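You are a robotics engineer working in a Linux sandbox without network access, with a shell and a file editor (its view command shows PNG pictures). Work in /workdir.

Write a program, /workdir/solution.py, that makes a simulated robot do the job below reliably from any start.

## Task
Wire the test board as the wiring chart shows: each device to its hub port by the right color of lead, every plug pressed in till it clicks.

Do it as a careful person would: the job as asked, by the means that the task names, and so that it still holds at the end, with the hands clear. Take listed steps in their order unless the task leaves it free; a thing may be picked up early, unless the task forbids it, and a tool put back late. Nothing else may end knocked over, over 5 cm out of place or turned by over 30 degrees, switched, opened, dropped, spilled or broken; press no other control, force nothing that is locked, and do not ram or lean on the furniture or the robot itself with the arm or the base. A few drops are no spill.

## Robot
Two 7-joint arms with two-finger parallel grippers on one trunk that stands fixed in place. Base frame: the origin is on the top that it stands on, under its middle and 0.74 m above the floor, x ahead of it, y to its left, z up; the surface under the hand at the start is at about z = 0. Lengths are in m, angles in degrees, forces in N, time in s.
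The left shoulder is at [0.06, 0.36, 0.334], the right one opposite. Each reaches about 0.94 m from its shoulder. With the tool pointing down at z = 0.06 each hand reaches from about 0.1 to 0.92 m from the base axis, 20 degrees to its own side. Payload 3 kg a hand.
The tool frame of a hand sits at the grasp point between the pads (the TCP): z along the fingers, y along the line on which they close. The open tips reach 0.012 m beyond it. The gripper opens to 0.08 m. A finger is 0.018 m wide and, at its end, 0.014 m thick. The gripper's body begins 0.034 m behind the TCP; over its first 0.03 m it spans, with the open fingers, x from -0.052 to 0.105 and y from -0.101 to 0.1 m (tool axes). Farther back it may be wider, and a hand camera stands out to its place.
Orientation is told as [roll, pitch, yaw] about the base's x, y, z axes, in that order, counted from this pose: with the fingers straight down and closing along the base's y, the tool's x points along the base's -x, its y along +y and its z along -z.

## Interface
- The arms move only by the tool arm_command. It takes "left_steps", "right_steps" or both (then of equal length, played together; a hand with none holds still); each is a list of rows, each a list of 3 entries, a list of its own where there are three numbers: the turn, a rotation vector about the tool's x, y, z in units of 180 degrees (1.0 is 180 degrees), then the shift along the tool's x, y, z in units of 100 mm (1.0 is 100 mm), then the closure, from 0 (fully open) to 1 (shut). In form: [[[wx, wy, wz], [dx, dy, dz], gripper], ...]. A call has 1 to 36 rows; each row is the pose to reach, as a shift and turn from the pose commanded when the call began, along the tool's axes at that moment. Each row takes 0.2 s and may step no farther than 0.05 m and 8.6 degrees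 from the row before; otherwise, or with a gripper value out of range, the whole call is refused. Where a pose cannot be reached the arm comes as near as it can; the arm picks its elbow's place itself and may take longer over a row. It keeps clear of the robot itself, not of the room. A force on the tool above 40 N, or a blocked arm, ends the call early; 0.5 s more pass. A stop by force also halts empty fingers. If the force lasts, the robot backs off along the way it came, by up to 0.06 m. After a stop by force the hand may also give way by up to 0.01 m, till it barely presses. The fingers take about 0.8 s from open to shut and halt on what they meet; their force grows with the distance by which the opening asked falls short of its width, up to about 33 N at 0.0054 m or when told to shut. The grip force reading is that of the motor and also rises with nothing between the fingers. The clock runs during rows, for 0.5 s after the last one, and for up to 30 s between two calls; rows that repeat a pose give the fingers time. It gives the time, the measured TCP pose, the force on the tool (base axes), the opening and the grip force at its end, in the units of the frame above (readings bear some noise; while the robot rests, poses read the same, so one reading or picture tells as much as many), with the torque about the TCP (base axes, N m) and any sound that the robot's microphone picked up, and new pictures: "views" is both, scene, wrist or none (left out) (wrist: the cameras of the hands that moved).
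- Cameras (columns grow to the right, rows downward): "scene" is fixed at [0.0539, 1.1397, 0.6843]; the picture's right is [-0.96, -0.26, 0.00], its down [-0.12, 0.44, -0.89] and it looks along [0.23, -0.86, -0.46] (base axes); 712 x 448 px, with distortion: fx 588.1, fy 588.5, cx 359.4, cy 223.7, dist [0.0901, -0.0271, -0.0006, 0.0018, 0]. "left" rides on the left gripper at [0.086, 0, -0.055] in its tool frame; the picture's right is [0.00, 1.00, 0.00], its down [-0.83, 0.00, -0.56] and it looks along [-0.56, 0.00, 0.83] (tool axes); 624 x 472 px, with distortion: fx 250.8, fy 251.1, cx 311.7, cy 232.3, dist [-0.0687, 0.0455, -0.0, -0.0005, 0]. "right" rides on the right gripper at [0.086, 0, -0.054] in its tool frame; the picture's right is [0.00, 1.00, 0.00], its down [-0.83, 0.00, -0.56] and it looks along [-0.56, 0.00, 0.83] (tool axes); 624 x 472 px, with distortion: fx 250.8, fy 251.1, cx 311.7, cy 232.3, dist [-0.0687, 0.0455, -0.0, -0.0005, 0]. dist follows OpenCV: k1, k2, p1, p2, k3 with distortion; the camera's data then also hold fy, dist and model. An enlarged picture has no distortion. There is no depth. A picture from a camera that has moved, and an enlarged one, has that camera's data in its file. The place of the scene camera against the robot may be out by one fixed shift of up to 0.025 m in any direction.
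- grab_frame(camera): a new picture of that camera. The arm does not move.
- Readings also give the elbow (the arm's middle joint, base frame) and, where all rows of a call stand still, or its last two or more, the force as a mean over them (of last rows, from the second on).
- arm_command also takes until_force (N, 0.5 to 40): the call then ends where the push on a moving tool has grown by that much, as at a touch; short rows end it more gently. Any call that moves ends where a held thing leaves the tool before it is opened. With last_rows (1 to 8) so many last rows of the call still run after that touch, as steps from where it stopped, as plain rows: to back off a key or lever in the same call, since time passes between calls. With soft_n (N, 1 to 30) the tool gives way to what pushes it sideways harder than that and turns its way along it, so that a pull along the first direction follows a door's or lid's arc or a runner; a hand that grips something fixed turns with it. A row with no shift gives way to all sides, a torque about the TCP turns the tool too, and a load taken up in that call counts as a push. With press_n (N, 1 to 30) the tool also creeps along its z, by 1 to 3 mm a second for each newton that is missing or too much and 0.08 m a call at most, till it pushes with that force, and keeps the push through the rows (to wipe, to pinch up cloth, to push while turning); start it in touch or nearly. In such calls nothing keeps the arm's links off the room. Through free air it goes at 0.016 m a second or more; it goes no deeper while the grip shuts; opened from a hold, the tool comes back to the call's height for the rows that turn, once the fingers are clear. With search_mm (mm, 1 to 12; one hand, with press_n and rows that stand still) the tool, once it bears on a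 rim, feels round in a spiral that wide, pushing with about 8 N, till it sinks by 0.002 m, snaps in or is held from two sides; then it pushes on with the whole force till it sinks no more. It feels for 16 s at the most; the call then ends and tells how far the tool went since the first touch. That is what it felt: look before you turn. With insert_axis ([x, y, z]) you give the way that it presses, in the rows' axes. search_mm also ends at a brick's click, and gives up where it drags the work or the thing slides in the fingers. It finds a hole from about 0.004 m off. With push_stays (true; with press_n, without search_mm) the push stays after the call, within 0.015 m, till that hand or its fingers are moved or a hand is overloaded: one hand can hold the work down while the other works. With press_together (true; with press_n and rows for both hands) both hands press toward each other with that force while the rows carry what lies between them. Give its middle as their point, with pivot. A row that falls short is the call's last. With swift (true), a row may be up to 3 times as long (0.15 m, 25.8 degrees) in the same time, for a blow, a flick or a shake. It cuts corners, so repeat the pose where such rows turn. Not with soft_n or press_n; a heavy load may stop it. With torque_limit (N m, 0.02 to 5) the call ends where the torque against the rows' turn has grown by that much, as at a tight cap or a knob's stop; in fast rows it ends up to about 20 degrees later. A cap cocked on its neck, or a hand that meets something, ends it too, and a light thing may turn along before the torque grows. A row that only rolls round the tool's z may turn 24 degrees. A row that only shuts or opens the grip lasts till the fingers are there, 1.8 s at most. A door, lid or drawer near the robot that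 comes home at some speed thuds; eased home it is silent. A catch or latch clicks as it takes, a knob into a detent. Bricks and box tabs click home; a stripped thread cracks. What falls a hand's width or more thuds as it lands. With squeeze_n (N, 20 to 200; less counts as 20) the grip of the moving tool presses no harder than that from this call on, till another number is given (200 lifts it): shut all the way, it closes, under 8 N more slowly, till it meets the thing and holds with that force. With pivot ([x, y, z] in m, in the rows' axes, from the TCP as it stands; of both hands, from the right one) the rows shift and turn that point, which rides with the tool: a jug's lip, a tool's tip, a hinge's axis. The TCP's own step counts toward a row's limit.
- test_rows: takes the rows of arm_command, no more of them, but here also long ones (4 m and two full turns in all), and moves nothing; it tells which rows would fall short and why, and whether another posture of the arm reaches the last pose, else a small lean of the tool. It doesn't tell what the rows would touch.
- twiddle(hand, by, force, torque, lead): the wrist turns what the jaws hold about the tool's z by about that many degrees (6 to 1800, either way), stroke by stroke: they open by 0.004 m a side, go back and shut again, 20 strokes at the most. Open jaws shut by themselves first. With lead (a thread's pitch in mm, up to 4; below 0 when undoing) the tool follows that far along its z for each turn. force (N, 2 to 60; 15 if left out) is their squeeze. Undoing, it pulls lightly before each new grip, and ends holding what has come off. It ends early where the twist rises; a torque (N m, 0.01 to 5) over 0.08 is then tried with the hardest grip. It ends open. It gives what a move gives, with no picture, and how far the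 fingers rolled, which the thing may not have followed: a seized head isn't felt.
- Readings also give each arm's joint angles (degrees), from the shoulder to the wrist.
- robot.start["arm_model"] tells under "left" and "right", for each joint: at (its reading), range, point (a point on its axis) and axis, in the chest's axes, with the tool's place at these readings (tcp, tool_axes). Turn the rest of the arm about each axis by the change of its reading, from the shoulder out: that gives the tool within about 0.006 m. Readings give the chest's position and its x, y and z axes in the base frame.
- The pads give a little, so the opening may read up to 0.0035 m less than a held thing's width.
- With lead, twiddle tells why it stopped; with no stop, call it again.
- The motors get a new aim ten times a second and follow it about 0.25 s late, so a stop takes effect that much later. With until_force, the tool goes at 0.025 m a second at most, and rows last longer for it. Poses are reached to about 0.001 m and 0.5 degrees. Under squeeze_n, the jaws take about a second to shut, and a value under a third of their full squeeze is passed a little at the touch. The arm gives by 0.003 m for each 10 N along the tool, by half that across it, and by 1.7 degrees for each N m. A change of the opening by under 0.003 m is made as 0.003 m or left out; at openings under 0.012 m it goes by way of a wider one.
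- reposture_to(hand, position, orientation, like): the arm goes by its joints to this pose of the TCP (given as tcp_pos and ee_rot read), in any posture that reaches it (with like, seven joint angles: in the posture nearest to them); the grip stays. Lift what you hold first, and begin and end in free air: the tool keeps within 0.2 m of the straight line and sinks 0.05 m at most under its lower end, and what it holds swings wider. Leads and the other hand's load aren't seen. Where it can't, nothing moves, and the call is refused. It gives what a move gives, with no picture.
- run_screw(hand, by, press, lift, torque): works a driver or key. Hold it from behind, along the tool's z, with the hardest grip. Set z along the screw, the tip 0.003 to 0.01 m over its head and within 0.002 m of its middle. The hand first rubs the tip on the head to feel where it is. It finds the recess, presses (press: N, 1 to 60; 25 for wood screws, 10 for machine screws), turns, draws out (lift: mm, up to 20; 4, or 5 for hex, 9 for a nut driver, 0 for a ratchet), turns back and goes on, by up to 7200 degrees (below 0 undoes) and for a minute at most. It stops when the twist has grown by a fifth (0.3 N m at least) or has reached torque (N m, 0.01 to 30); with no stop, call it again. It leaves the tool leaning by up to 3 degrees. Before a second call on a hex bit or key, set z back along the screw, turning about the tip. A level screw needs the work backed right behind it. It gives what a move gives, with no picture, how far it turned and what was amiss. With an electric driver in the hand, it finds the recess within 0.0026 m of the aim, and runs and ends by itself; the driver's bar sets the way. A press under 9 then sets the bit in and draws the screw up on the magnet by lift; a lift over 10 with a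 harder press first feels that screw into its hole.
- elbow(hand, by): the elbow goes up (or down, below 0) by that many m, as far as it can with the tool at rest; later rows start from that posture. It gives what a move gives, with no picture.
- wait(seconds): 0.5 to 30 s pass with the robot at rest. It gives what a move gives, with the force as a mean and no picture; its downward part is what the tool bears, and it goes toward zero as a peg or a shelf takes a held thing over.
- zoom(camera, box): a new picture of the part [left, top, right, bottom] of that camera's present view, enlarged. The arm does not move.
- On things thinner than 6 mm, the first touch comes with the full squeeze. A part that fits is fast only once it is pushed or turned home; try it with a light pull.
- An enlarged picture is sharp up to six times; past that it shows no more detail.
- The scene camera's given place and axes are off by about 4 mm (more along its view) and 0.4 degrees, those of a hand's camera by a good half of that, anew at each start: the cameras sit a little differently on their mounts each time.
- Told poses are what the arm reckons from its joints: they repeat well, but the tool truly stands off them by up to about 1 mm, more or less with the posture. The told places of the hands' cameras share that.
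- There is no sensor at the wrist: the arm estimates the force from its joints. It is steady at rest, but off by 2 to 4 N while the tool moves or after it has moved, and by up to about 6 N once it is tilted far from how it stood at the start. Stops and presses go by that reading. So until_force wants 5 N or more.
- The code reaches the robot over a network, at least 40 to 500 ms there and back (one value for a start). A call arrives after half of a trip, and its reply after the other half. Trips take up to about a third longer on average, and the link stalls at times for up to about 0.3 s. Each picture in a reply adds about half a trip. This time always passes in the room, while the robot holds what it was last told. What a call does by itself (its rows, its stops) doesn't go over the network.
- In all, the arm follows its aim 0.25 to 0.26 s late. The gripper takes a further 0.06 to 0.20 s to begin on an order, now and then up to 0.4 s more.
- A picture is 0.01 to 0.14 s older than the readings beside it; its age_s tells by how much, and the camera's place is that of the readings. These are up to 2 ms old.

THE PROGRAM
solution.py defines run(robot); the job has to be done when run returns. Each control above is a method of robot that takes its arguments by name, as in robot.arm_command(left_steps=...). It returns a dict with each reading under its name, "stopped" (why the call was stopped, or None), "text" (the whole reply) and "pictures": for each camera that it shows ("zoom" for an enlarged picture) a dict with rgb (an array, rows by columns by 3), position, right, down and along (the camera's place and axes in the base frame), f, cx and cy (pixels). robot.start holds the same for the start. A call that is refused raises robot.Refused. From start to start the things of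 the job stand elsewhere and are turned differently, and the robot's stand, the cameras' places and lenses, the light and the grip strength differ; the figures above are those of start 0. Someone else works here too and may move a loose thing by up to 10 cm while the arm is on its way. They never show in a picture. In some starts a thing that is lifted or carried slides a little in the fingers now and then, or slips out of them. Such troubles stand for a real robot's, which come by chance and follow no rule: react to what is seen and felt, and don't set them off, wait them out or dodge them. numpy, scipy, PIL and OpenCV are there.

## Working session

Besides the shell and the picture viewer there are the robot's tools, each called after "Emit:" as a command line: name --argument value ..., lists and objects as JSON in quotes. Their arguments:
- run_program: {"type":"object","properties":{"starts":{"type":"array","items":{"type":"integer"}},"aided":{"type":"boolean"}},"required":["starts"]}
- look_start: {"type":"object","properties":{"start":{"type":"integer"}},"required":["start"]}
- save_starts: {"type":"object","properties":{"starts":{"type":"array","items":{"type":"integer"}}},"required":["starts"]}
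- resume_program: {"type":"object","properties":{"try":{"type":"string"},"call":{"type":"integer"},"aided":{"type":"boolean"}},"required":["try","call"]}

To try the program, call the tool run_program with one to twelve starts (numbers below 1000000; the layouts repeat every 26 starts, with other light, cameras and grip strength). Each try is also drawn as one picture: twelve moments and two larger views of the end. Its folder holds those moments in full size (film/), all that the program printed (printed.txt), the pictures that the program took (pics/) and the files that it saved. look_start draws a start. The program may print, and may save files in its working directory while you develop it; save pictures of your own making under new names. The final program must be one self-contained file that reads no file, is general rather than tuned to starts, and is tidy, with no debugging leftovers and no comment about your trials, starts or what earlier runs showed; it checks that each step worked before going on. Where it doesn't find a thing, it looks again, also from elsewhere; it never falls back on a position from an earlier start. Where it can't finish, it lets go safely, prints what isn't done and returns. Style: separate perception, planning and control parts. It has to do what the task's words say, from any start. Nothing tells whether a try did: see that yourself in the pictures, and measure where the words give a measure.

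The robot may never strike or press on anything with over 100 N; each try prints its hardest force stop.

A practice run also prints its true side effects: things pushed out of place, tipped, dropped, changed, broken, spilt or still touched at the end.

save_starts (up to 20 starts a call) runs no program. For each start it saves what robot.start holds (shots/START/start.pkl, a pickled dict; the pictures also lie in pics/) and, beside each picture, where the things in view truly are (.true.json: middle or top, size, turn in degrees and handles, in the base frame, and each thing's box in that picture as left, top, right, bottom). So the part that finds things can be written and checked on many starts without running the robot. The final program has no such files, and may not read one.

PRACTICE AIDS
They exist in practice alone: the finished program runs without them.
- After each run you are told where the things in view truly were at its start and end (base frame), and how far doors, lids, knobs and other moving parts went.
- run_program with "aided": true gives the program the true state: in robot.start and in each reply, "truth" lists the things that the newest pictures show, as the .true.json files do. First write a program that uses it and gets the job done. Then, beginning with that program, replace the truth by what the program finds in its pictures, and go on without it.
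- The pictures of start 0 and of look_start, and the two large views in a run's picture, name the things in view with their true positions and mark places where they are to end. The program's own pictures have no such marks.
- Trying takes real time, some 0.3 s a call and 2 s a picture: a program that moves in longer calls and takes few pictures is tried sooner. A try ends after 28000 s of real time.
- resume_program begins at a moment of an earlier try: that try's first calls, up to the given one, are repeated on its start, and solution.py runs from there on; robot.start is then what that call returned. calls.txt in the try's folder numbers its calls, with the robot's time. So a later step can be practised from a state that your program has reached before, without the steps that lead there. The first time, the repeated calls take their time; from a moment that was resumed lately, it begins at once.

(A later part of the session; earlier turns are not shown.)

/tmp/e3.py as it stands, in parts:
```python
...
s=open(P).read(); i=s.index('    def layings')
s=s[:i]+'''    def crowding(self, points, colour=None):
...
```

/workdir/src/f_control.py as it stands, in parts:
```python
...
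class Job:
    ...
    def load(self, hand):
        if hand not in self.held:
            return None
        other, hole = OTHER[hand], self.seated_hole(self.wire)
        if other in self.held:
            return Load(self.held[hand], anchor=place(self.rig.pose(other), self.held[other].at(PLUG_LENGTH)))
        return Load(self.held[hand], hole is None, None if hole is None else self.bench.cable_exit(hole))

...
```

View /workdir/view/a.png

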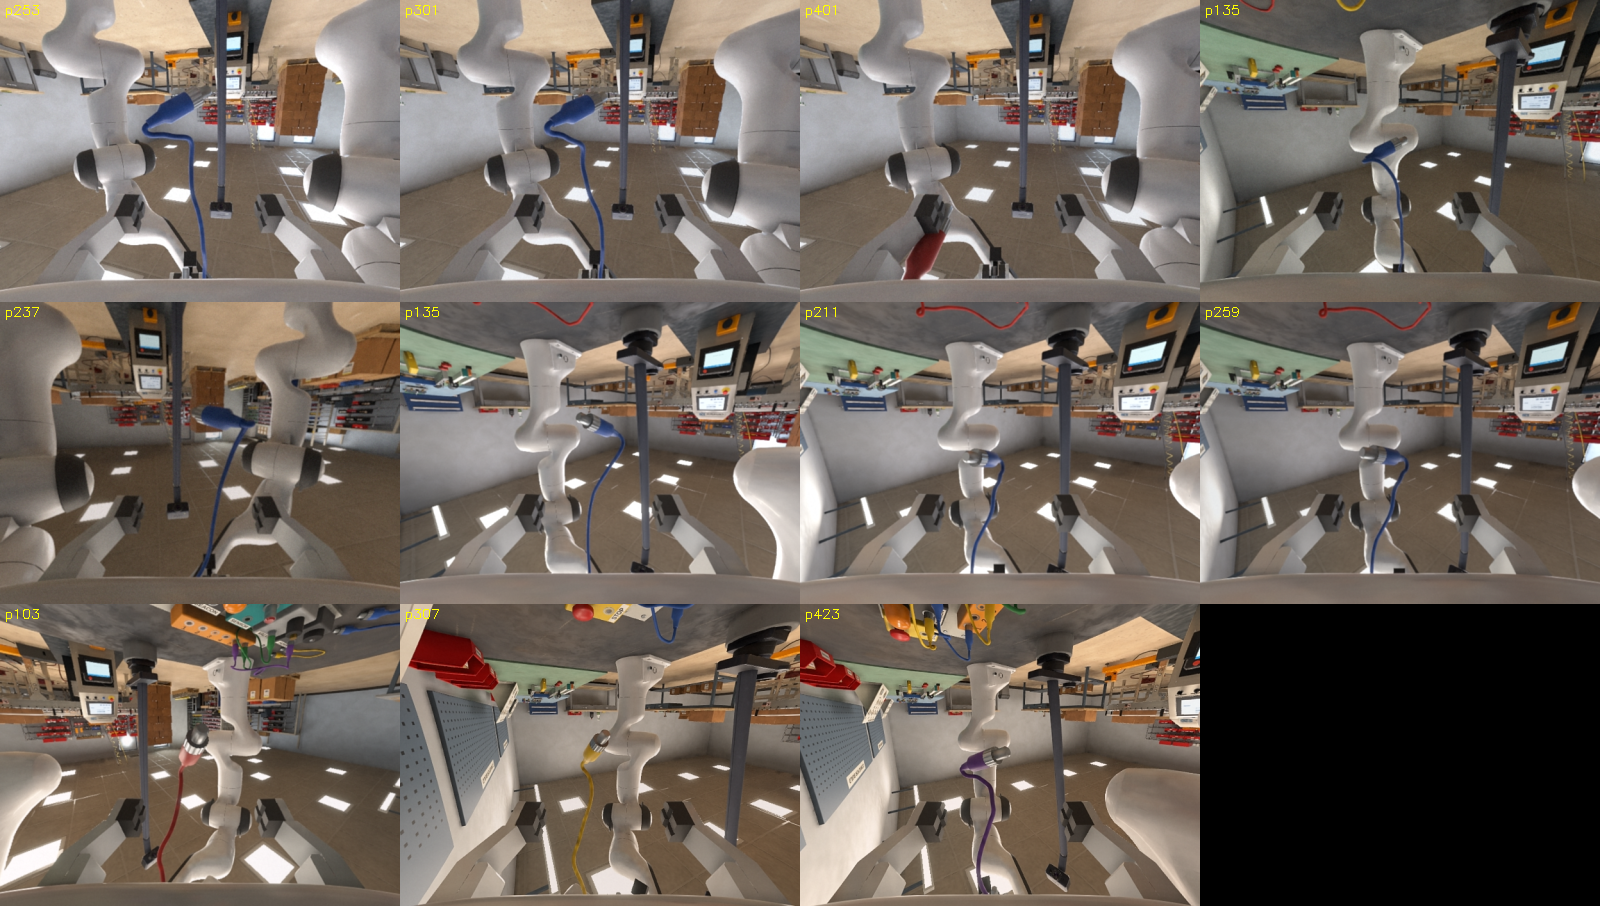

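```bash
cd /workdir; grep -h "SETBACK" runs/034*/log.txt | cut -c1-140 | sort | uniq -c; for s in 101 104 108; do echo == $s; grep -n -B6 -A3 "SETBACK" runs/034_start$s/log.txt | grep -v " rep \| pic " | cut -c1-170; done | head -70
```

```text
      1     SETBACK the green plug cannot be made out in the right hand
      1     SETBACK the green plug could not be made out well enough
      1     SETBACK the left hand fell short of its aim: stopped in row 5 (left hand): the force on the tool changed by as much as was asked; the co
      3     SETBACK the purple plug cannot be made out in the right hand
      3     SETBACK the right hand missed the purple plug
      2     SETBACK the yellow plug could not be made out well enough
== 101
368-352 t700 arm r [0.4773, 0.1658, 0.0147] [50, 48, 2, 96, -2, 36, -25] F [-0.7, -1.2, 0.1] gap 0.0576 {'until_force': 9}  
369-353 t702 arm r [0.4773, 0.1658, 0.0148] [50, 48, 2, 96, -2, 36, -25] F [-0.7, -1.2, 0.2] gap 0.0142   
370-354 t703 arm r [0.4778, 0.1668, 0.0261] [50, 47, 2, 96, -2, 38, -24] F [-0.6, -0.4, -1.5] gap 0.014   
371-355 t704 arm r [0.4778, 0.1666, 0.0852] [49, 40, 2, 98, -2, 42, -25] F [1.3, -2.0, -0.7] gap 0.014   
373-    held right purple m0.47 tip [10.5  0.7  1.5] axis [ 0.988 -0.008 -0.154] 
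374:    SETBACK the purple plug cannot be made out in the right hand
375-358 t709 arm r [0.4775, 0.1663, 0.13] [49, 35, 3, 99, -2, 46, -25] F [0.3, -2.5, 1.1] gap 0.014   
376-STEP call 358 t709 purple {'right': (array([10.2, -0. ,  6.4]), array([ 1.  , -0.  ,  0.03]))} {5: 'green', 9: 'green', 0: 'blue', 8: 'blue', 1: 'red', 6: 'red'}
377-359 t711 arm l [0.2727, 0.5878, 0.5696] [-45, -40, -1, 120, -1, 100, -44] F [1.4, -2.4, -0.7] gap 0.036   
--
508-    refused [ 51.  58.  31.  68. -37.  49.  63.]
509-481 t954 arm l [0.3253, -0.3967, 0.1361] [47, 60, 38, 68, -45, 52, 66] F [2.1, -3.3, -1.6] gap 0.024   
510-    refused [ 52.  57.  30.  70. -36.  48.  64.]
511-482 t955 arm l [0.3187, -0.3961, 0.1351] [43, 63, 46, 68, -53, 54, 70] F [0.2, -3.0, 0.3] gap 0.024   
513:    SETBACK the yellow plug could not be made out well enough
514-485 t959 arm l [0.3101, -0.3823, 0.2036] [34, 64, 63, 73, -64, 64, 74] F [1.5, -3.6, 0.5] gap 0.024   
515-486 t961 arm r [0.272, -0.5881, 0.6399] [-44, -34, -2, 105, -1, 110, -44] F [0.2, -2.2, -1.6] gap 0.0364   
516-STEP call 486 t961 yellow {} {5: 'green', 9: 'green', 0: 'blue', 8: 'blue', 1: 'red', 6: 'red', 4: 'purple', 10: 'purple'}
--
552-528 t1028 arm r [0.3198, -0.4185, 0.1317] [-11, -17, 0, 171, -6, 40, -11] F [0.7, -3.5, -1.8] gap 0.0574   
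554-531 t1032 arm r [0.3022, -0.4207, 0.059] [-14, 0, -1, 173, -12, 22, -7] F [1.3, -2.3, -0.3] gap 0.0574   
556-    near yellow m0.89 tip [ 281.  -413.9    6.4] axis [-0.782  0.617 -0.085] 
557-534 t1036 arm r [0.3195, -0.4172, 0.1322] [-11, -18, 0, 171, -6, 40, -11] F [0.2, -2.3, -2.2] gap 0.0574   
558:    SETBACK the yellow plug could not be made out well enough
559-535 t1038 arm r [0.3353, -0.4168, 0.2002] [-10, -28, 0, 166, -4, 56, -12] F [0.4, -0.8, -1.7] gap 0.0574   
560-STEP call 535 t1038 yellow {} {5: 'green', 9: 'green', 0: 'blue', 8: 'blue', 1: 'red', 6: 'red', 4: 'purple', 10: 'purple'}
--
572-549 t1061 arm l [0.3059, -0.3971, 0.0572] [53, 62, 25, 76, -45, 29, 32] F [0.2, -1.8, 0.1] gap 0.0572   
574-    near yellow m0.84 tip [ 303.3 -409.4    7.8] axis [-0.927  0.373 -0.044] 
575-552 t1064 arm l [0.3092, -0.4045, 0.0355] [55, 66, 24, 71, -45, 30, 33] F [1.1, -2.5, -0.9] gap 0.0572   
576-553 t1066 arm l [0.312, -0.41, 0.0248] [55, 68, 24, 67, -44, 30, 32] F [1.8, -4.1, -0.1] gap 0.0572 {'until_force': 9} stopped in row 5 (left hand): the force on the 
577:    SETBACK the left hand fell short of its aim: stopped in row 5 (left hand): the force on the tool changed by as much as was asked; the commanded pose now lies on t
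578-554 t1067 arm l [0.3006, -0.3853, 0.0904] [52, 55, 25, 82, -44, 30, 35] F [0.3, -4.5, 0.3] gap 0.0572   
579-555 t1069 arm r [0.2716, -0.588, 0.6397] [-44, -35, -2, 105, -1, 109, -44] F [1.2, -3.2, -1.2] gap 0.0574   
580-STEP call 555 t1069 yellow {} {5: 'green', 9: 'green', 0: 'blue', 8: 'blue', 1: 'red', 6: 'red', 4: 'purple', 10: 'purple'}
== 104
231-    held right purple m0.47 tip [10.4  0.3 -0.2] axis [ 1.     0.009 -0.003] 
232:    SETBACK the purple plug cannot be made out in the right hand
233-229 t419 arm l [0.3495, -0.1446, 0.4007] [57, -10, 3, 131, 6, 27, -190] F [0.1, 1.3, 1.3] gap 0.036   
234-STEP call 229 t419 purple {'right': (array([11.,  0.,  2.]), array([ 1.,  0., -0.]))} {5: 'green', 9: 'green', 10: 'purple'}
--
242-    held right purple m0.48 tip [10.4  0.3 -0.2] axis [ 1.     0.009 -0.004] 
243:    SETBACK the purple plug cannot be made out in the right hand
244-239 t439 arm l [0.3503, -0.144, 0.3996] [57, -10, 3, 131, 7, 27, -190] F [1.1, 1.1, 1.6] gap 0.036   
245-STEP call 239 t439 purple {'right': (array([11.,  0.,  2.]), array([ 1.,  0., -0.]))} {5: 'green', 9: 'green', 10: 'purple'}
--
282-280 t524 arm r [0.4818, -0.2122, 0.0586] [18, 17, 1, 146, -1, 16, -174] F [2.0, -1.2, -0.6] gap 0.0363   
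284-    near purple m0.86 tip [ 493.4 -210.     7.3] axis [ 0.968  0.247 -0.054] 
285-283 t527 arm r [0.4826, -0.2128, 0.0337] [18, 22, 1, 145, -2, 13, -174] F [2.0, -0.7, 0.1] gap 0.0363   
286-284 t529 arm r [0.4832, -0.2129, 0.0143] [18, 25, 1, 144, -2, 10, -174] F [2.7, 1.7, -0.2] gap 0.0363 {'until_force': 9}  
287-285 t530 arm r [0.4831, -0.2129, 0.0142] [18, 25, 1, 144, -2, 10, -174] F [2.6, 1.6, -0.4] gap 0.0076   
288:    SETBACK the right hand missed the purple plug
289-286 t532 arm r [0.4831, -0.2129, 0.0142] [18, 25, 1, 144, -2, 10, -174] F [2.7, 1.7, -0.3] gap 0.0235   
290-287 t533 arm r [0.4831, -0.2134, 0.0836] [16, 13, 3, 147, -2, 20, -174] F [0.8, 0.9, -0.9] gap 0.0235   
291-STEP call 287 t533 purple {} {5: 'green', 9: 'green', 10: 'purple'}
--
314-314 t590 arm r [0.4772, -0.2122, 0.0595] [18, 19, 1, 140, 0, 32, -177] F [2.0, -0.6, 1.3] gap 0.0356   
316-    near purple m0.86 tip [ 478.6 -211.4    6.2] axis [ 0.959  0.276 -0.065] 
317-317 t592 arm r [0.4731, -0.2125, 0.0348] [18, 22, 1, 140, 0, 29, -177] F [1.6, -0.1, 1.0] gap 0.0356   
318-318 t594 arm r [0.469, -0.2143, 0.0149] [19, 25, 0, 140, 2, 26, -178] F [1.5, 1.4, -0.3] gap 0.0356 {'until_force': 9}  
319-319 t596 arm r [0.469, -0.2144, 0.0149] [19, 25, 0, 140, 2, 26, -178] F [1.7, 1.4, -0.4] gap 0.0   
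320:    SETBACK the right hand missed the purple plug
321-320 t598 arm r [0.469, -0.2144, 0.0148] [19, 25, 0, 140, 2, 26, -178] F [1.6, 1.4, -0.4] gap 0.0239   
322-321 t599 arm r [0.4823, -0.211, 0.0843] [18, 15, 1, 140, 1, 36, -178] F [0.7, -0.3, 0.3] gap 0.0239   
323-STEP call 321 t599 purple {} {5: 'green', 9: 'green', 10: 'purple'}
--
336-336 t633 arm r [0.4449, -0.2167, 0.0595] [17, 15, 3, 146, 0, 29, -176] F [1.2, -0.9, 3.0] gap 0.036   
338-    near purple m0.66 tip [ 453.  -214.7   16.1] axis [ 0.965  0.263 -0.012] 
339-339 t636 arm r [0.4472, -0.2157, 0.0417] [17, 19, 3, 145, 1, 28, -176] F [0.8, -0.4, 1.8] gap 0.036   
```

```bash
cd /workdir; grep -h "shares" runs/036*/log.txt | sed 's/np.float64//g' | cut -c1-420; grep -h "FORCED pull" runs/036*/log.txt
```

```text
    shares 1 {5: [0.98, 1.0, 0.84, 1.0], 9: [1.0, 1.0, 1.0, 1.0], 0: [0.0, 0.0, 0.0, 0.0]}
    shares 0 {5: [0.91, 0.98, 0.89, 0.37], 9: [1.0, 1.0, 0.73, 1.0], 7: [1.0, 1.0, 1.0, 1.0], 3: [1.0, 1.0, 1.0, 1.0], 1: [0.99, 1.0, 1.0, 1.0], 6: [1.0, 1.0, 1.0, 1.0], 4: [0.82, 1.0, 0.79, 0.93], 10: [1.0, 1.0, 1.0, 1.0]}
    shares 1 {5: [0.99, 0.98, 0.86, 0.38], 9: [1.0, 1.0, 0.7, 1.0], 7: [1.0, 1.0, 1.0, 1.0], 3: [1.0, 1.0, 1.0, 1.0], 1: [0.0, 0.0, 0.0, 0.0], 6: [1.0, 1.0, 1.0, 1.0], 4: [0.7, 1.0, 0.82, 0.92], 10: [1.0, 1.0, 1.0]}
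    shares 0 {5: [0.91, 0.98, 0.85, 0.35], 9: [1.0, 1.0, 0.74, 1.0], 7: [1.0, 1.0, 1.0, 1.0], 3: [1.0, 1.0, 1.0, 1.0], 4: [0.79, 1.0, 0.81, 0.93], 10: [0.62, 1.0, 1.0, 1.0], 1: [1.0, 1.0, 0.96, 1.0], 6: [1.0, 1.0, 0.87, 1.0]}
    shares 1 {5: [1.0, 1.0, 0.92, 0.41], 9: [1.0, 1.0, 0.75, 1.0], 7: [0.0, 0.02, 0.33, 0.0], 3: [1.0, 1.0, 1.0, 1.0], 4: [0.77, 1.0, 0.82, 0.93], 10: [1.0, 1.0, 1.0], 1: [1.0, 1.0, 0.98, 1.0], 6: [1.0, 1.0, 0.75, 1.0]}
    shares 0 {5: [0.81, 0.98, 0.91, 0.25], 9: [1.0, 1.0, 0.61, 1.0], 4: [0.91, 1.0, 0.69, 0.87], 10: [1.0, 1.0, 1.0, 1.0], 1: [1.0, 1.0, 0.99, 1.0], 6: [1.0, 1.0, 0.98, 1.0]}
    shares 0 {9: [1.0, 1.0, 1.0, 1.0], 5: [0.16, 0.76, 0.93, 1.0], 4: [0.27, 0.97, 0.9, 1.0], 7: [1.0, 1.0, 1.0, 1.0], 3: [1.0, 1.0, 1.0, 1.0], 6: [0.99, 0.97, 0.5, 1.0], 1: [0.95, 1.0, 1.0, 1.0]}
    shares 1 {9: [1.0, 1.0, 1.0, 1.0], 5: [0.24, 0.72, 0.94, 1.0], 4: [0.0, 0.98, 0.88, 1.0], 7: [1.0, 1.0, 1.0, 1.0], 3: [1.0, 0.0, 0.0, 0.0], 6: [0.99, 0.99, 0.28, 1.0], 1: [0.98, 0.76, 1.0, 1.0]}
    shares 0 {9: [1.0, 1.0, 1.0, 1.0], 5: [0.48, 0.7, 0.95, 1.0], 4: [0.96, 0.98, 0.88, 1.0], 6: [0.98, 0.98, 1.0, 1.0], 1: [0.97, 1.0, 1.0, 1.0], 7: [1.0, 1.0, 1.0, 1.0], 3: [1.0, 1.0, 1.0, 1.0]}
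    shares 0 {5: [0.84, 1.0, 0.86, 0.7], 9: [1.0, 0.99, 0.2, 1.0], 1: [1.0, 1.0, 1.0, 1.0], 6: [1.0, 1.0, 1.0, 1.0], 4: [0.62, 1.0, 0.97, 1.0], 10: [1.0, 1.0, 1.0, 1.0], 7: [1.0, 1.0, 1.0, 1.0], 3: [1.0, 1.0, 1.0, 1.0]}
    shares 1 {5: [0.77, 1.0, 0.81, 0.67], 9: [1.0, 0.99, 0.19, 1.0], 1: [0.0, 0.0, 0.0, 0.01], 6: [1.0, 0.98, 1.0], 4: [0.7, 0.98, 0.95, 1.0], 10: [1.0, 1.0, 1.0, 1.0], 7: [1.0, 1.0, 1.0, 1.0], 3: [1.0, 0.92, 1.0, 1.0]}
    shares 0 {5: [0.85, 0.99, 0.82, 0.68], 9: [1.0, 0.99, 0.23, 1.0], 4: [0.62, 1.0, 0.92, 1.0], 10: [1.0, 1.0, 1.0, 1.0], 7: [1.0, 1.0, 1.0, 1.0], 3: [1.0, 1.0, 1.0, 1.0], 6: [0.98, 1.0, 1.0], 1: [0.99, 1.0, 0.99, 1.0]}
    shares 1 {5: [0.95, 0.98, 0.83, 0.84], 9: [1.0, 0.99, 1.0, 1.0], 4: [0.59, 1.0, 0.95, 1.0], 10: [0.63, 0.0, 0.0, 0.0], 7: [1.0, 1.0, 1.0, 1.0], 3: [1.0, 1.0, 1.0, 1.0], 6: [0.98, 1.0, 1.0], 1: [0.99, 1.0, 0.99, 1.0]}
    shares 1 {5: [0.98, 0.97], 9: [1.0, 0.82], 7: [1.0, 1.0], 3: [1.0, 1.0], 6: [0.98, 1.0], 1: [0.99, 1.0], 4: [0.0, 0.0]}
    shares 0 {5: [0.99, 0.98, 0.83, 1.0], 9: [1.0, 1.0, 1.0, 1.0], 7: [1.0, 1.0, 1.0, 1.0], 3: [1.0, 1.0, 1.0, 1.0], 6: [0.99, 1.0, 1.0, 1.0], 1: [0.99, 1.0, 0.99, 1.0]}
    shares 2 {5: [0.68], 9: [1.0, 0.93], 4: [0.98], 10: [1.0], 8: [0.0], 0: [0.0, 0.03], 6: [0.7, 1.0]}
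    shares 0 {5: [0.6, 1.0, 0.15, 1.0], 9: [0.99, 1.0, 1.0, 1.0], 4: [0.39, 1.0, 0.92, 1.0], 10: [1.0, 1.0, 1.0, 1.0], 0: [0.99, 1.0, 1.0, 1.0], 8: [1.0, 1.0, 0.36, 0.4], 3: [1.0, 1.0, 1.0, 1.0], 7: [1.0, 1.0, 1.0, 1.0]}
    shares 1 {5: [0.61, 1.0, 0.2, 1.0], 9: [1.0, 1.0, 0.92, 1.0], 4: [0.98, 1.0, 0.95, 1.0], 10: [1.0, 1.0, 1.0, 1.0], 0: [0.99, 1.0, 1.0, 1.0], 8: [1.0, 1.0, 1.0, 0.99], 3: [0.0, 0.0, 0.31, 0.0], 7: [1.0, 1.0, 1.0, 1.0]}
    shares 0 {5: [0.53, 1.0, 0.16, 1.0], 9: [1.0, 1.0, 1.0, 1.0], 4: [0.97, 1.0, 0.95, 1.0], 10: [1.0, 1.0, 1.0, 1.0], 0: [1.0, 1.0, 1.0, 1.0], 8: [1.0, 1.0, 1.0, 1.0], 7: [1.0, 1.0, 1.0, 1.0], 3: [1.0, 1.0, 1.0, 1.0]}
    shares 1 {5: [0.63, 1.0, 0.96, 1.0], 9: [1.0, 1.0, 0.98, 1.0], 4: [0.97, 1.0, 0.96, 1.0], 10: [0.0, 0.0, 0.0, 0.0], 0: [1.0, 1.0, 1.0, 1.0], 8: [1.0, 1.0, 1.0, 1.0], 7: [1.0, 1.0, 1.0, 1.0], 3: [1.0, 1.0, 1.0, 1.0]}
    shares 0 {5: [1.0, 1.0, 0.99, 1.0], 9: [1.0, 1.0, 1.0, 1.0], 0: [1.0, 1.0, 1.0, 1.0], 8: [1.0, 1.0, 1.0, 1.0], 7: [1.0, 1.0, 1.0, 1.0], 3: [1.0, 1.0, 1.0, 1.0]}
    FORCED pull 1 red
    FORCED pull 7 yellow
    FORCED pull 3 yellow
    FORCED pull 1 red
    FORCED pull 10 purple
    FORCED pull 3 yellow
    FORCED pull 10 purple
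```

```bash
cd /workdir; cat > /tmp/h1.py <<'E'
import re,glob,sys
for d in sorted(glob.glob('/workdir/runs/036*')):
    hist={}; col=None
    for l in open(d+'/log.txt'):
        m=re.match(r'STEP call (\d+) t\d+ (\w+) (\{.*?\}) \{',l)
        if m:
            col=m.group(2)
            if col!='None' and m.group(3)!='{}':
                ax=re.findall(r'array\(\[([^\]]*)\]\)',m.group(3))[1]; a=[float(x) for x in ax.split(',')]
                hist.setdefault(col,[]).append('U' if a[2]>0.8 else 'n%+.0f'%(57.3*a[2]))
        m=re.search(r"fetch \['\S+ (\w+) \w+ \[.*?\] (\w+)",l)
        if m: col=m.group(1); hist.setdefault(col,[]).append('|'+{'False':'pick','True':'anyway'}.get(m.group(2),m.group(2)))
        m=re.search(r'hanging (\w+) .* tilt (\S+)/(\S+)',l)
        if m:
            t='h%s'%m.group(2)
            if not hist[m.group(1)][-1].startswith('h'): hist[m.group(1)].append(t)
        if 'snap' in l and 'pressed' not in l: hist[col].append('*')
        if 'FORCED pull' in l: col=l.split()[-1]; hist[col].append('<PULL>')
        elif 'FORCED' in l: hist[col].append('<'+l.split()[1].upper()+'>')
        if 'SETBACK' in l and col in hist:
            for k,v in (('not to be seen','UNSEEN'),('cannot catch','MISS'),('has slid','SLID'),('made out','BLIND'),('fell short','STOP'),('click','NOCLICK'),('get through','STUCK')):
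                if k in l: hist[col].append(v)
    print(d[-11:])
    for c,h in hist.items():
        if len(h)>9: print('  ',c,' '.join(h[:46]))
E
python3 /tmp/h1.py
```

```text
036_start12
   green |pick n+3 U h3 * n-0 <DROP> |unplug U h31 * n+0 U *
   blue |pick n-3 U h2 * n-0 U <LAY> |unplug U h42 * n+31 STOP n+31 |pick |pick n+1 U h46 * n-0 BLIND n-0 BLIND n-0 |unplug U h42 * n+41 |unplug U h48 * n-22 SLID n-12 |unplug U h53 * n+42 |unplug U h57
   yellow |pick n-9 U h4 * n-0 U * <PULL> |unplug U h43 STOP U h31 SLID U BLIND U BLIND U |drag |pick n-9 U h51 * n+44 |unplug U h81 UNSEEN U h81 UNSEEN U UNSEEN U n+2 UNSEEN n+2 UNSEEN n+2 UNSEEN n+2 |anyway
   red |pick n+4 U h5 * n-0 <DROP> |unplug U h33 * n+0 U * <PULL> |unplug U h66 MISS U h70 * n+25 |unplug U h76 MISS U h76 MISS U h75 n+32 h47 n+42 h62 n+46 h45 n+30 h58 n+45 h40 n+29 h52 UNSEEN n+29
   purple |anyway n-1 |pick n+7 U h3 * n-0 U *
036_start13
   green |pick n-10 U h4 * n-0 <DROP> |unplug U h30 * n+0 U *
   blue |pick n-9 U h3 * n-0 <LAY> |unplug U h30 * n+6 SLID n+22 |unplug U h18 * n-15 BLIND n-15 BLIND n-15 |unplug U h30 STOP U UNSEEN U UNSEEN U n+2 UNSEEN n+2 UNSEEN n+2 UNSEEN n+2 |drag |drag |drag |drag |pick n+20 h75
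   purple |pick n+2 U h3 * n-0 <DROP> |unplug U h34 * n+10 SLID n+24 |unplug U h15 * n-15 BLIND n-15 BLIND n-15 STUCK n-15 STUCK n-15 STUCK n-15 STUCK n-15 STUCK n-15 STUCK n-15 STUCK
   yellow |pick n-9 U h2 * n-0 U * <PULL> |unplug U h46 * n+17 SLID n+29 |unplug U h26 * n-16 U *
036_start23
   blue |pick n-4 U h4 * n-0 U <DROP> |unplug U h49 * n+34 |unplug U h48 * n+44 |unplug U h48 * n+41 |unplug U UNSEEN U h68 * n-41 |unplug U h17 * n-0 |unplug U h27 MISS U h27 MISS U h27 n-25 U
   red |pick n+3 U h3 * n-0 <LAY> |unplug U h37 * n-18 BLIND n-18 BLIND n-18 |unplug U h43 * n-0 U * <PULL> |unplug U h31 * n-0 U *
   purple |pick n-2 U h3 * n-0 U * <PULL> |unplug STOP |unplug U h46 * n+15 SLID n+41 |unplug U h48 * n+23 h43 n+41 h44 n+41 h60 n+42 h40 n+29 h66 n+43 h30 n+29 h67 n+43 h26 n+0 U n+19 U UNSEEN U UNSEEN U
   yellow |drag |pick n+3 U h4 * n-0 <DROP> |unplug U h25 * n-16 U *
/036_start3
   green |pick n+8 U h3 * n-0 <DROP> |unplug U h30 * n+0 U *
   purple |pick n+2 U h4 * n-0 <LAY> |unplug U h30 * n-17 U * <PULL> |unplug STOP |unplug STOP |unplug U h45 * n+30 |unplug U h46 NOCLICK U h37 SLID U BLIND U BLIND U |drag |drag |drag |drag |pick n+5 U UNSEEN U UNSEEN
   red |pick n+3 U h4 * n-0 <DROP> |unplug U h29 * n+33 |unplug U h38 * n+30 |unplug U UNSEEN U h51 MISS U h45 MISS U n-4 U h44 MISS U h44 MISS U h44 MISS U n-9 U h44 * n-31 BLIND n-31 BLIND
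   blue |pick n+8 U h3 * n-0 U * |anyway n+3 |pick n+2 U h22 * n+5 U *
   yellow |drag |pick n+8 U h4 * n-0 U * <PULL> |unplug U UNSEEN U UNSEEN U h48 n-23 SLID n-40 |pick n+1 U h42 NOCLICK U h11 * n+0 U *
```

```bash
cd /workdir; sed -n '689,712p' runs/036_start13/log.txt | cut -c1-260; echo; n=$(grep -n "cannot catch" runs/036_start3/log.txt | sed -n 2p | cut -d: -f1); sed -n "$((n-42)),${n}p" runs/036_start3/log.txt | grep -v " pic " | cut -c1-150; python3 -c "
import pickle; s=pickle.load(open('shots/0/start.pkl','rb')); print(s['arm_model']['left']['range'], s['arm_model']['right']['range'])"
```

```text
STEP call 648 t1470 purple {'left': (array([10.6, -0. , -0.9]), array([ 0.96, -0.  , -0.27]))} {9: 'green', 5: 'green', 8: 'blue', 4: 'purple'}
649 t1474 rep r [0.3237, -0.3622, 0.4454] [-25, -49, 0, 146, 30, 98, 10] F [-4.0, 1.7, 1.7] gap 0.0358   
650 t1477 rep r [0.2729, -0.589, 0.5705] [-45, -40, -2, 120, -1, 100, -44] F [-3.1, 0.8, 0.1] gap 0.0358   
651 t1479 rep l [0.2576, -0.0724, 0.2252] [50, 4, 6, 130, 28, 64, -137] F [0.0, 1.3, -1.3] gap 0.0137   
    refused [  79.   24.    0.  122.   -4.   49. -188.]
652 t1484 arm l [0.1749, -0.1431, 0.1008] [64, 24, 14, 123, -9, 50, -181] F [0.2, 0.7, 0.1] gap 0.0137   left hand out of reach, approached as far as the arm can: row 17 (row 17: the arm would meet the other arm; short by 0.0
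653 t1486 rep l [0.2514, -0.1446, 0.1574] [61, 20, 10, 117, -9, 58, -191] F [-0.4, 1.6, -1.5] gap 0.0137   
654 t1487 rep l [0.1919, -0.1458, 0.1133] [71, 22, 5, 121, -7, 52, -188] F [-1.7, 0.5, -1.6] gap 0.0137   
    refused [  79.   24.    0.  122.   -4.   49. -188.]
655 t1488 arm l [0.1837, -0.1458, 0.1075] [72, 23, 5, 122, -7, 50, -188] F [0.4, -1.9, -1.3] gap 0.0137   left hand out of reach, approached as far as the arm can: row 1 (row 1: the arm would meet the other arm; short by 0.006
    SETBACK the left arm did not get through: None
656 t1490 arm r [0.2727, -0.5887, 0.6404] [-44, -34, -2, 105, -1, 110, -44] F [-3.7, 0.2, 0.6] gap 0.0358   
STEP call 656 t1490 purple {'left': (array([10.6, -0. , -0.9]), array([ 0.96, -0.  , -0.27]))} {9: 'green', 5: 'green', 8: 'blue', 4: 'purple'}
657 t1491 rep r [0.2724, -0.5883, 0.5701] [-44, -40, -2, 120, -1, 100, -44] F [-3.6, 0.1, 2.4] gap 0.0358   
658 t1493 rep l [0.2559, -0.146, 0.1614] [66, 20, 4, 117, -8, 58, -195] F [-0.2, -1.8, -2.2] gap 0.0137   
659 t1494 rep l [0.1921, -0.1463, 0.1137] [72, 22, 4, 121, -6, 51, -189] F [-0.6, 0.4, -2.1] gap 0.0137   
    refused [  79.   24.    0.  122.   -4.   49. -188.]
660 t1496 arm l [0.1842, -0.146, 0.108] [73, 23, 5, 122, -7, 51, -188] F [-0.4, 0.9, -0.8] gap 0.0137   left hand out of reach, approached as far as the arm can: row 1 (row 1: the arm would meet the other arm; short by 0.006
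    SETBACK the left arm did not get through: None
661 t1497 arm r [0.2728, -0.5889, 0.64] [-44, -34, -2, 105, -1, 110, -44] F [-4.0, -0.2, -0.5] gap 0.0358   
STEP call 661 t1497 purple {'left': (array([10.6, -0. , -0.9]), array([ 0.96, -0.  , -0.27]))} {9: 'green', 5: 'green', 8: 'blue', 4: 'purple'}
662 t1499 rep r [0.2728, -0.5878, 0.5699] [-45, -40, -1, 120, -1, 100, -44] F [-2.3, 0.5, 3.6] gap 0.0358   
663 t1500 rep l [0.2566, -0.1456, 0.162] [67, 20, 3, 117, -7, 58, -195] F [-1.0, -0.3, -1.9] gap 0.0137   
664 t1502 rep l [0.1924, -0.1457, 0.1138] [72, 22, 4, 121, -6, 51, -189] F [-0.2, -0.4, -1.9] gap 0.0137   

647 t1300 arm l [0.4561, 0.0952, 0.2106] [-17, 41, 32, 109, 42, 103, -142] F [2.6, -2.3, -0.4] gap 0.0744   
648 t1302 arm l [0.4561, 0.0952, 0.2106] [-17, 41, 32, 109, 42, 103, -142] F [2.9, -2.5, -0.4] gap 0.0   
649 t1304 arm l [0.4562, 0.0952, 0.2105] [-17, 41, 32, 109, 42, 103, -142] F [2.8, -2.4, -0.5] gap 0.0736   
650 t1306 arm l [0.4882, 0.1173, 0.2851] [-18, 25, 32, 107, 37, 101, -137] F [2.3, -1.9, -1.8] gap 0.0736   
    SETBACK the left hand cannot catch the hanging red plug
651 t1307 arm l [0.5194, 0.1401, 0.299] [-18, 29, 31, 100, 35, 105, -136] F [1.4, -3.3, -1.2] gap 0.0736   
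STEP call 651 t1307 red {'right': (array([-0.2,  0.3, 34.8]), array([0.01, 0.  , 1.  ]))} {5: 'green', 9: 'green', 4: 'purple', 10: 'purple'}
652 t1310 rep l [0.3961, 0.3636, 0.4347] [-32, -26, 16, 127, 22, 105, -91] F [0.9, -2.5, 0.7] gap 0.0736   
653 t1312 rep l [0.2729, 0.5882, 0.5698] [-45, -40, -1, 120, -1, 100, -44] F [0.7, -0.5, -1.0] gap 0.0736   
654 t1314 rep r [0.3869, 0.0231, 0.6809] [46, 5, 4, 58, 0, 117, 35] F [0.4, -1.0, -0.9] gap 0.0141   
655 t1317 rep l [0.3867, 0.2646, 0.5193] [-2, -22, -1, 116, 30, 116, -91] F [0.0, -2.0, 0.2] gap 0.0736   
656 t1319 rep l [0.4637, 0.0436, 0.4851] [21, 23, -1, 77, 49, 134, -128] F [4.2, -2.2, -1.2] gap 0.0736   
    hanging red m0.81 tip [-13.9 -20.4  -0.9] axis [ 0.785 -0.36  -0.503] err [-12.2  -3.    3.7] tilt 45/38.2
    hanging red m0.81 tip [-13.8 -20.4  -1. ] axis [ 0.786 -0.359 -0.503] err [-12.2  -3.    3.6] tilt 45/38.2
    hanging red m0.81 tip [-13.9 -20.5  -0.9] axis [ 0.785 -0.361 -0.503] err [-12.3  -3.    3.7] tilt 45/38.3
664 t1341 arm l [0.4153, 0.0486, 0.4329] [19, 22, 1, 96, 56, 136, -132] F [5.4, -3.4, -0.8] gap 0.0736   
665 t1343 arm l [0.4153, 0.0486, 0.4328] [19, 22, 1, 96, 56, 136, -132] F [5.3, -3.3, -0.7] gap 0.0122   
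666 t1345 arm l [0.4154, 0.0486, 0.4328] [19, 22, 1, 96, 56, 136, -132] F [5.4, -3.5, -0.6] gap 0.0736   
667 t1347 arm l [0.4552, 0.0588, 0.5072] [19, 20, 0, 78, 49, 136, -127] F [2.0, -3.2, -1.6] gap 0.0736   
    hanging red m0.89 tip [11.1 -0.7 -7.7] axis [ 0.804 -0.319 -0.502] err [-10.5  -4.8   1.7] tilt 45/36.5
    hanging red m0.89 tip [11.1 -0.7 -7.5] axis [ 0.804 -0.319 -0.502] err [-10.7  -4.8   1.7] tilt 45/36.5
    hanging red m0.89 tip [11.1 -0.7 -7.5] axis [ 0.804 -0.319 -0.502] err [-10.6  -4.9   1.7] tilt 45/36.5
675 t1364 arm l [0.4175, 0.0449, 0.4298] [18, 23, 2, 95, 56, 136, -132] F [3.6, -2.3, -0.1] gap 0.0736   
676 t1366 arm l [0.4175, 0.0448, 0.4299] [18, 23, 2, 95, 56, 136, -132] F [3.4, -2.2, 0.1] gap 0.0   
677 t1368 arm l [0.4175, 0.0448, 0.4302] [18, 23, 2, 95, 56, 136, -132] F [3.1, -4.1, -0.4] gap 0.0744   
678 t1370 arm l [0.457, 0.0564, 0.5056] [18, 21, 2, 78, 49, 136, -127] F [2.2, -3.1, -2.1] gap 0.0744   
    hanging red m0.87 tip [ 8.5 -3.9 -6.4] axis [ 0.801 -0.328 -0.502] err [-10.8  -4.8   2. ] tilt 45/36.8
    hanging red m0.87 tip [ 8.6 -3.8 -6.2] axis [ 0.801 -0.327 -0.502] err [-10.9  -4.8   1.9] tilt 45/36.8
    hanging red m0.87 tip [ 8.6 -3.8 -6.1] axis [ 0.801 -0.327 -0.501] err [-11.1  -4.8   1.9] tilt 45/36.8
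686 t1391 arm l [0.4169, 0.0455, 0.4305] [20, 22, 0, 95, 56, 136, -132] F [5.7, -4.3, 0.5] gap 0.0744   
687 t1393 arm l [0.4169, 0.0454, 0.4304] [20, 22, 0, 95, 56, 136, -132] F [5.6, -4.3, 0.6] gap 0.0   
688 t1394 arm l [0.4168, 0.0454, 0.4303] [20, 22, 0, 95, 56, 136, -132] F [5.7, -4.2, 0.3] gap 0.0736   
689 t1396 arm l [0.4563, 0.0562, 0.5053] [20, 21, 0, 78, 49, 136, -127] F [3.4, -3.8, -0.9] gap 0.0736   
    SETBACK the left hand cannot catch the hanging red plug
[[-164.0, 164.0], [-99.0, 99.0], [-164.0, 164.0], [6.0, 174.0], [-164.0, 164.0], [-33.0, 179.0], [-209.0, 119.0]] [[-164.0, 164.0], [-99.0, 99.0], [-164.0, 164.0], [6.0, 174.0], [-164.0, 164.0], [-33.0, 179.0], [-209.0, 119.0]]
```

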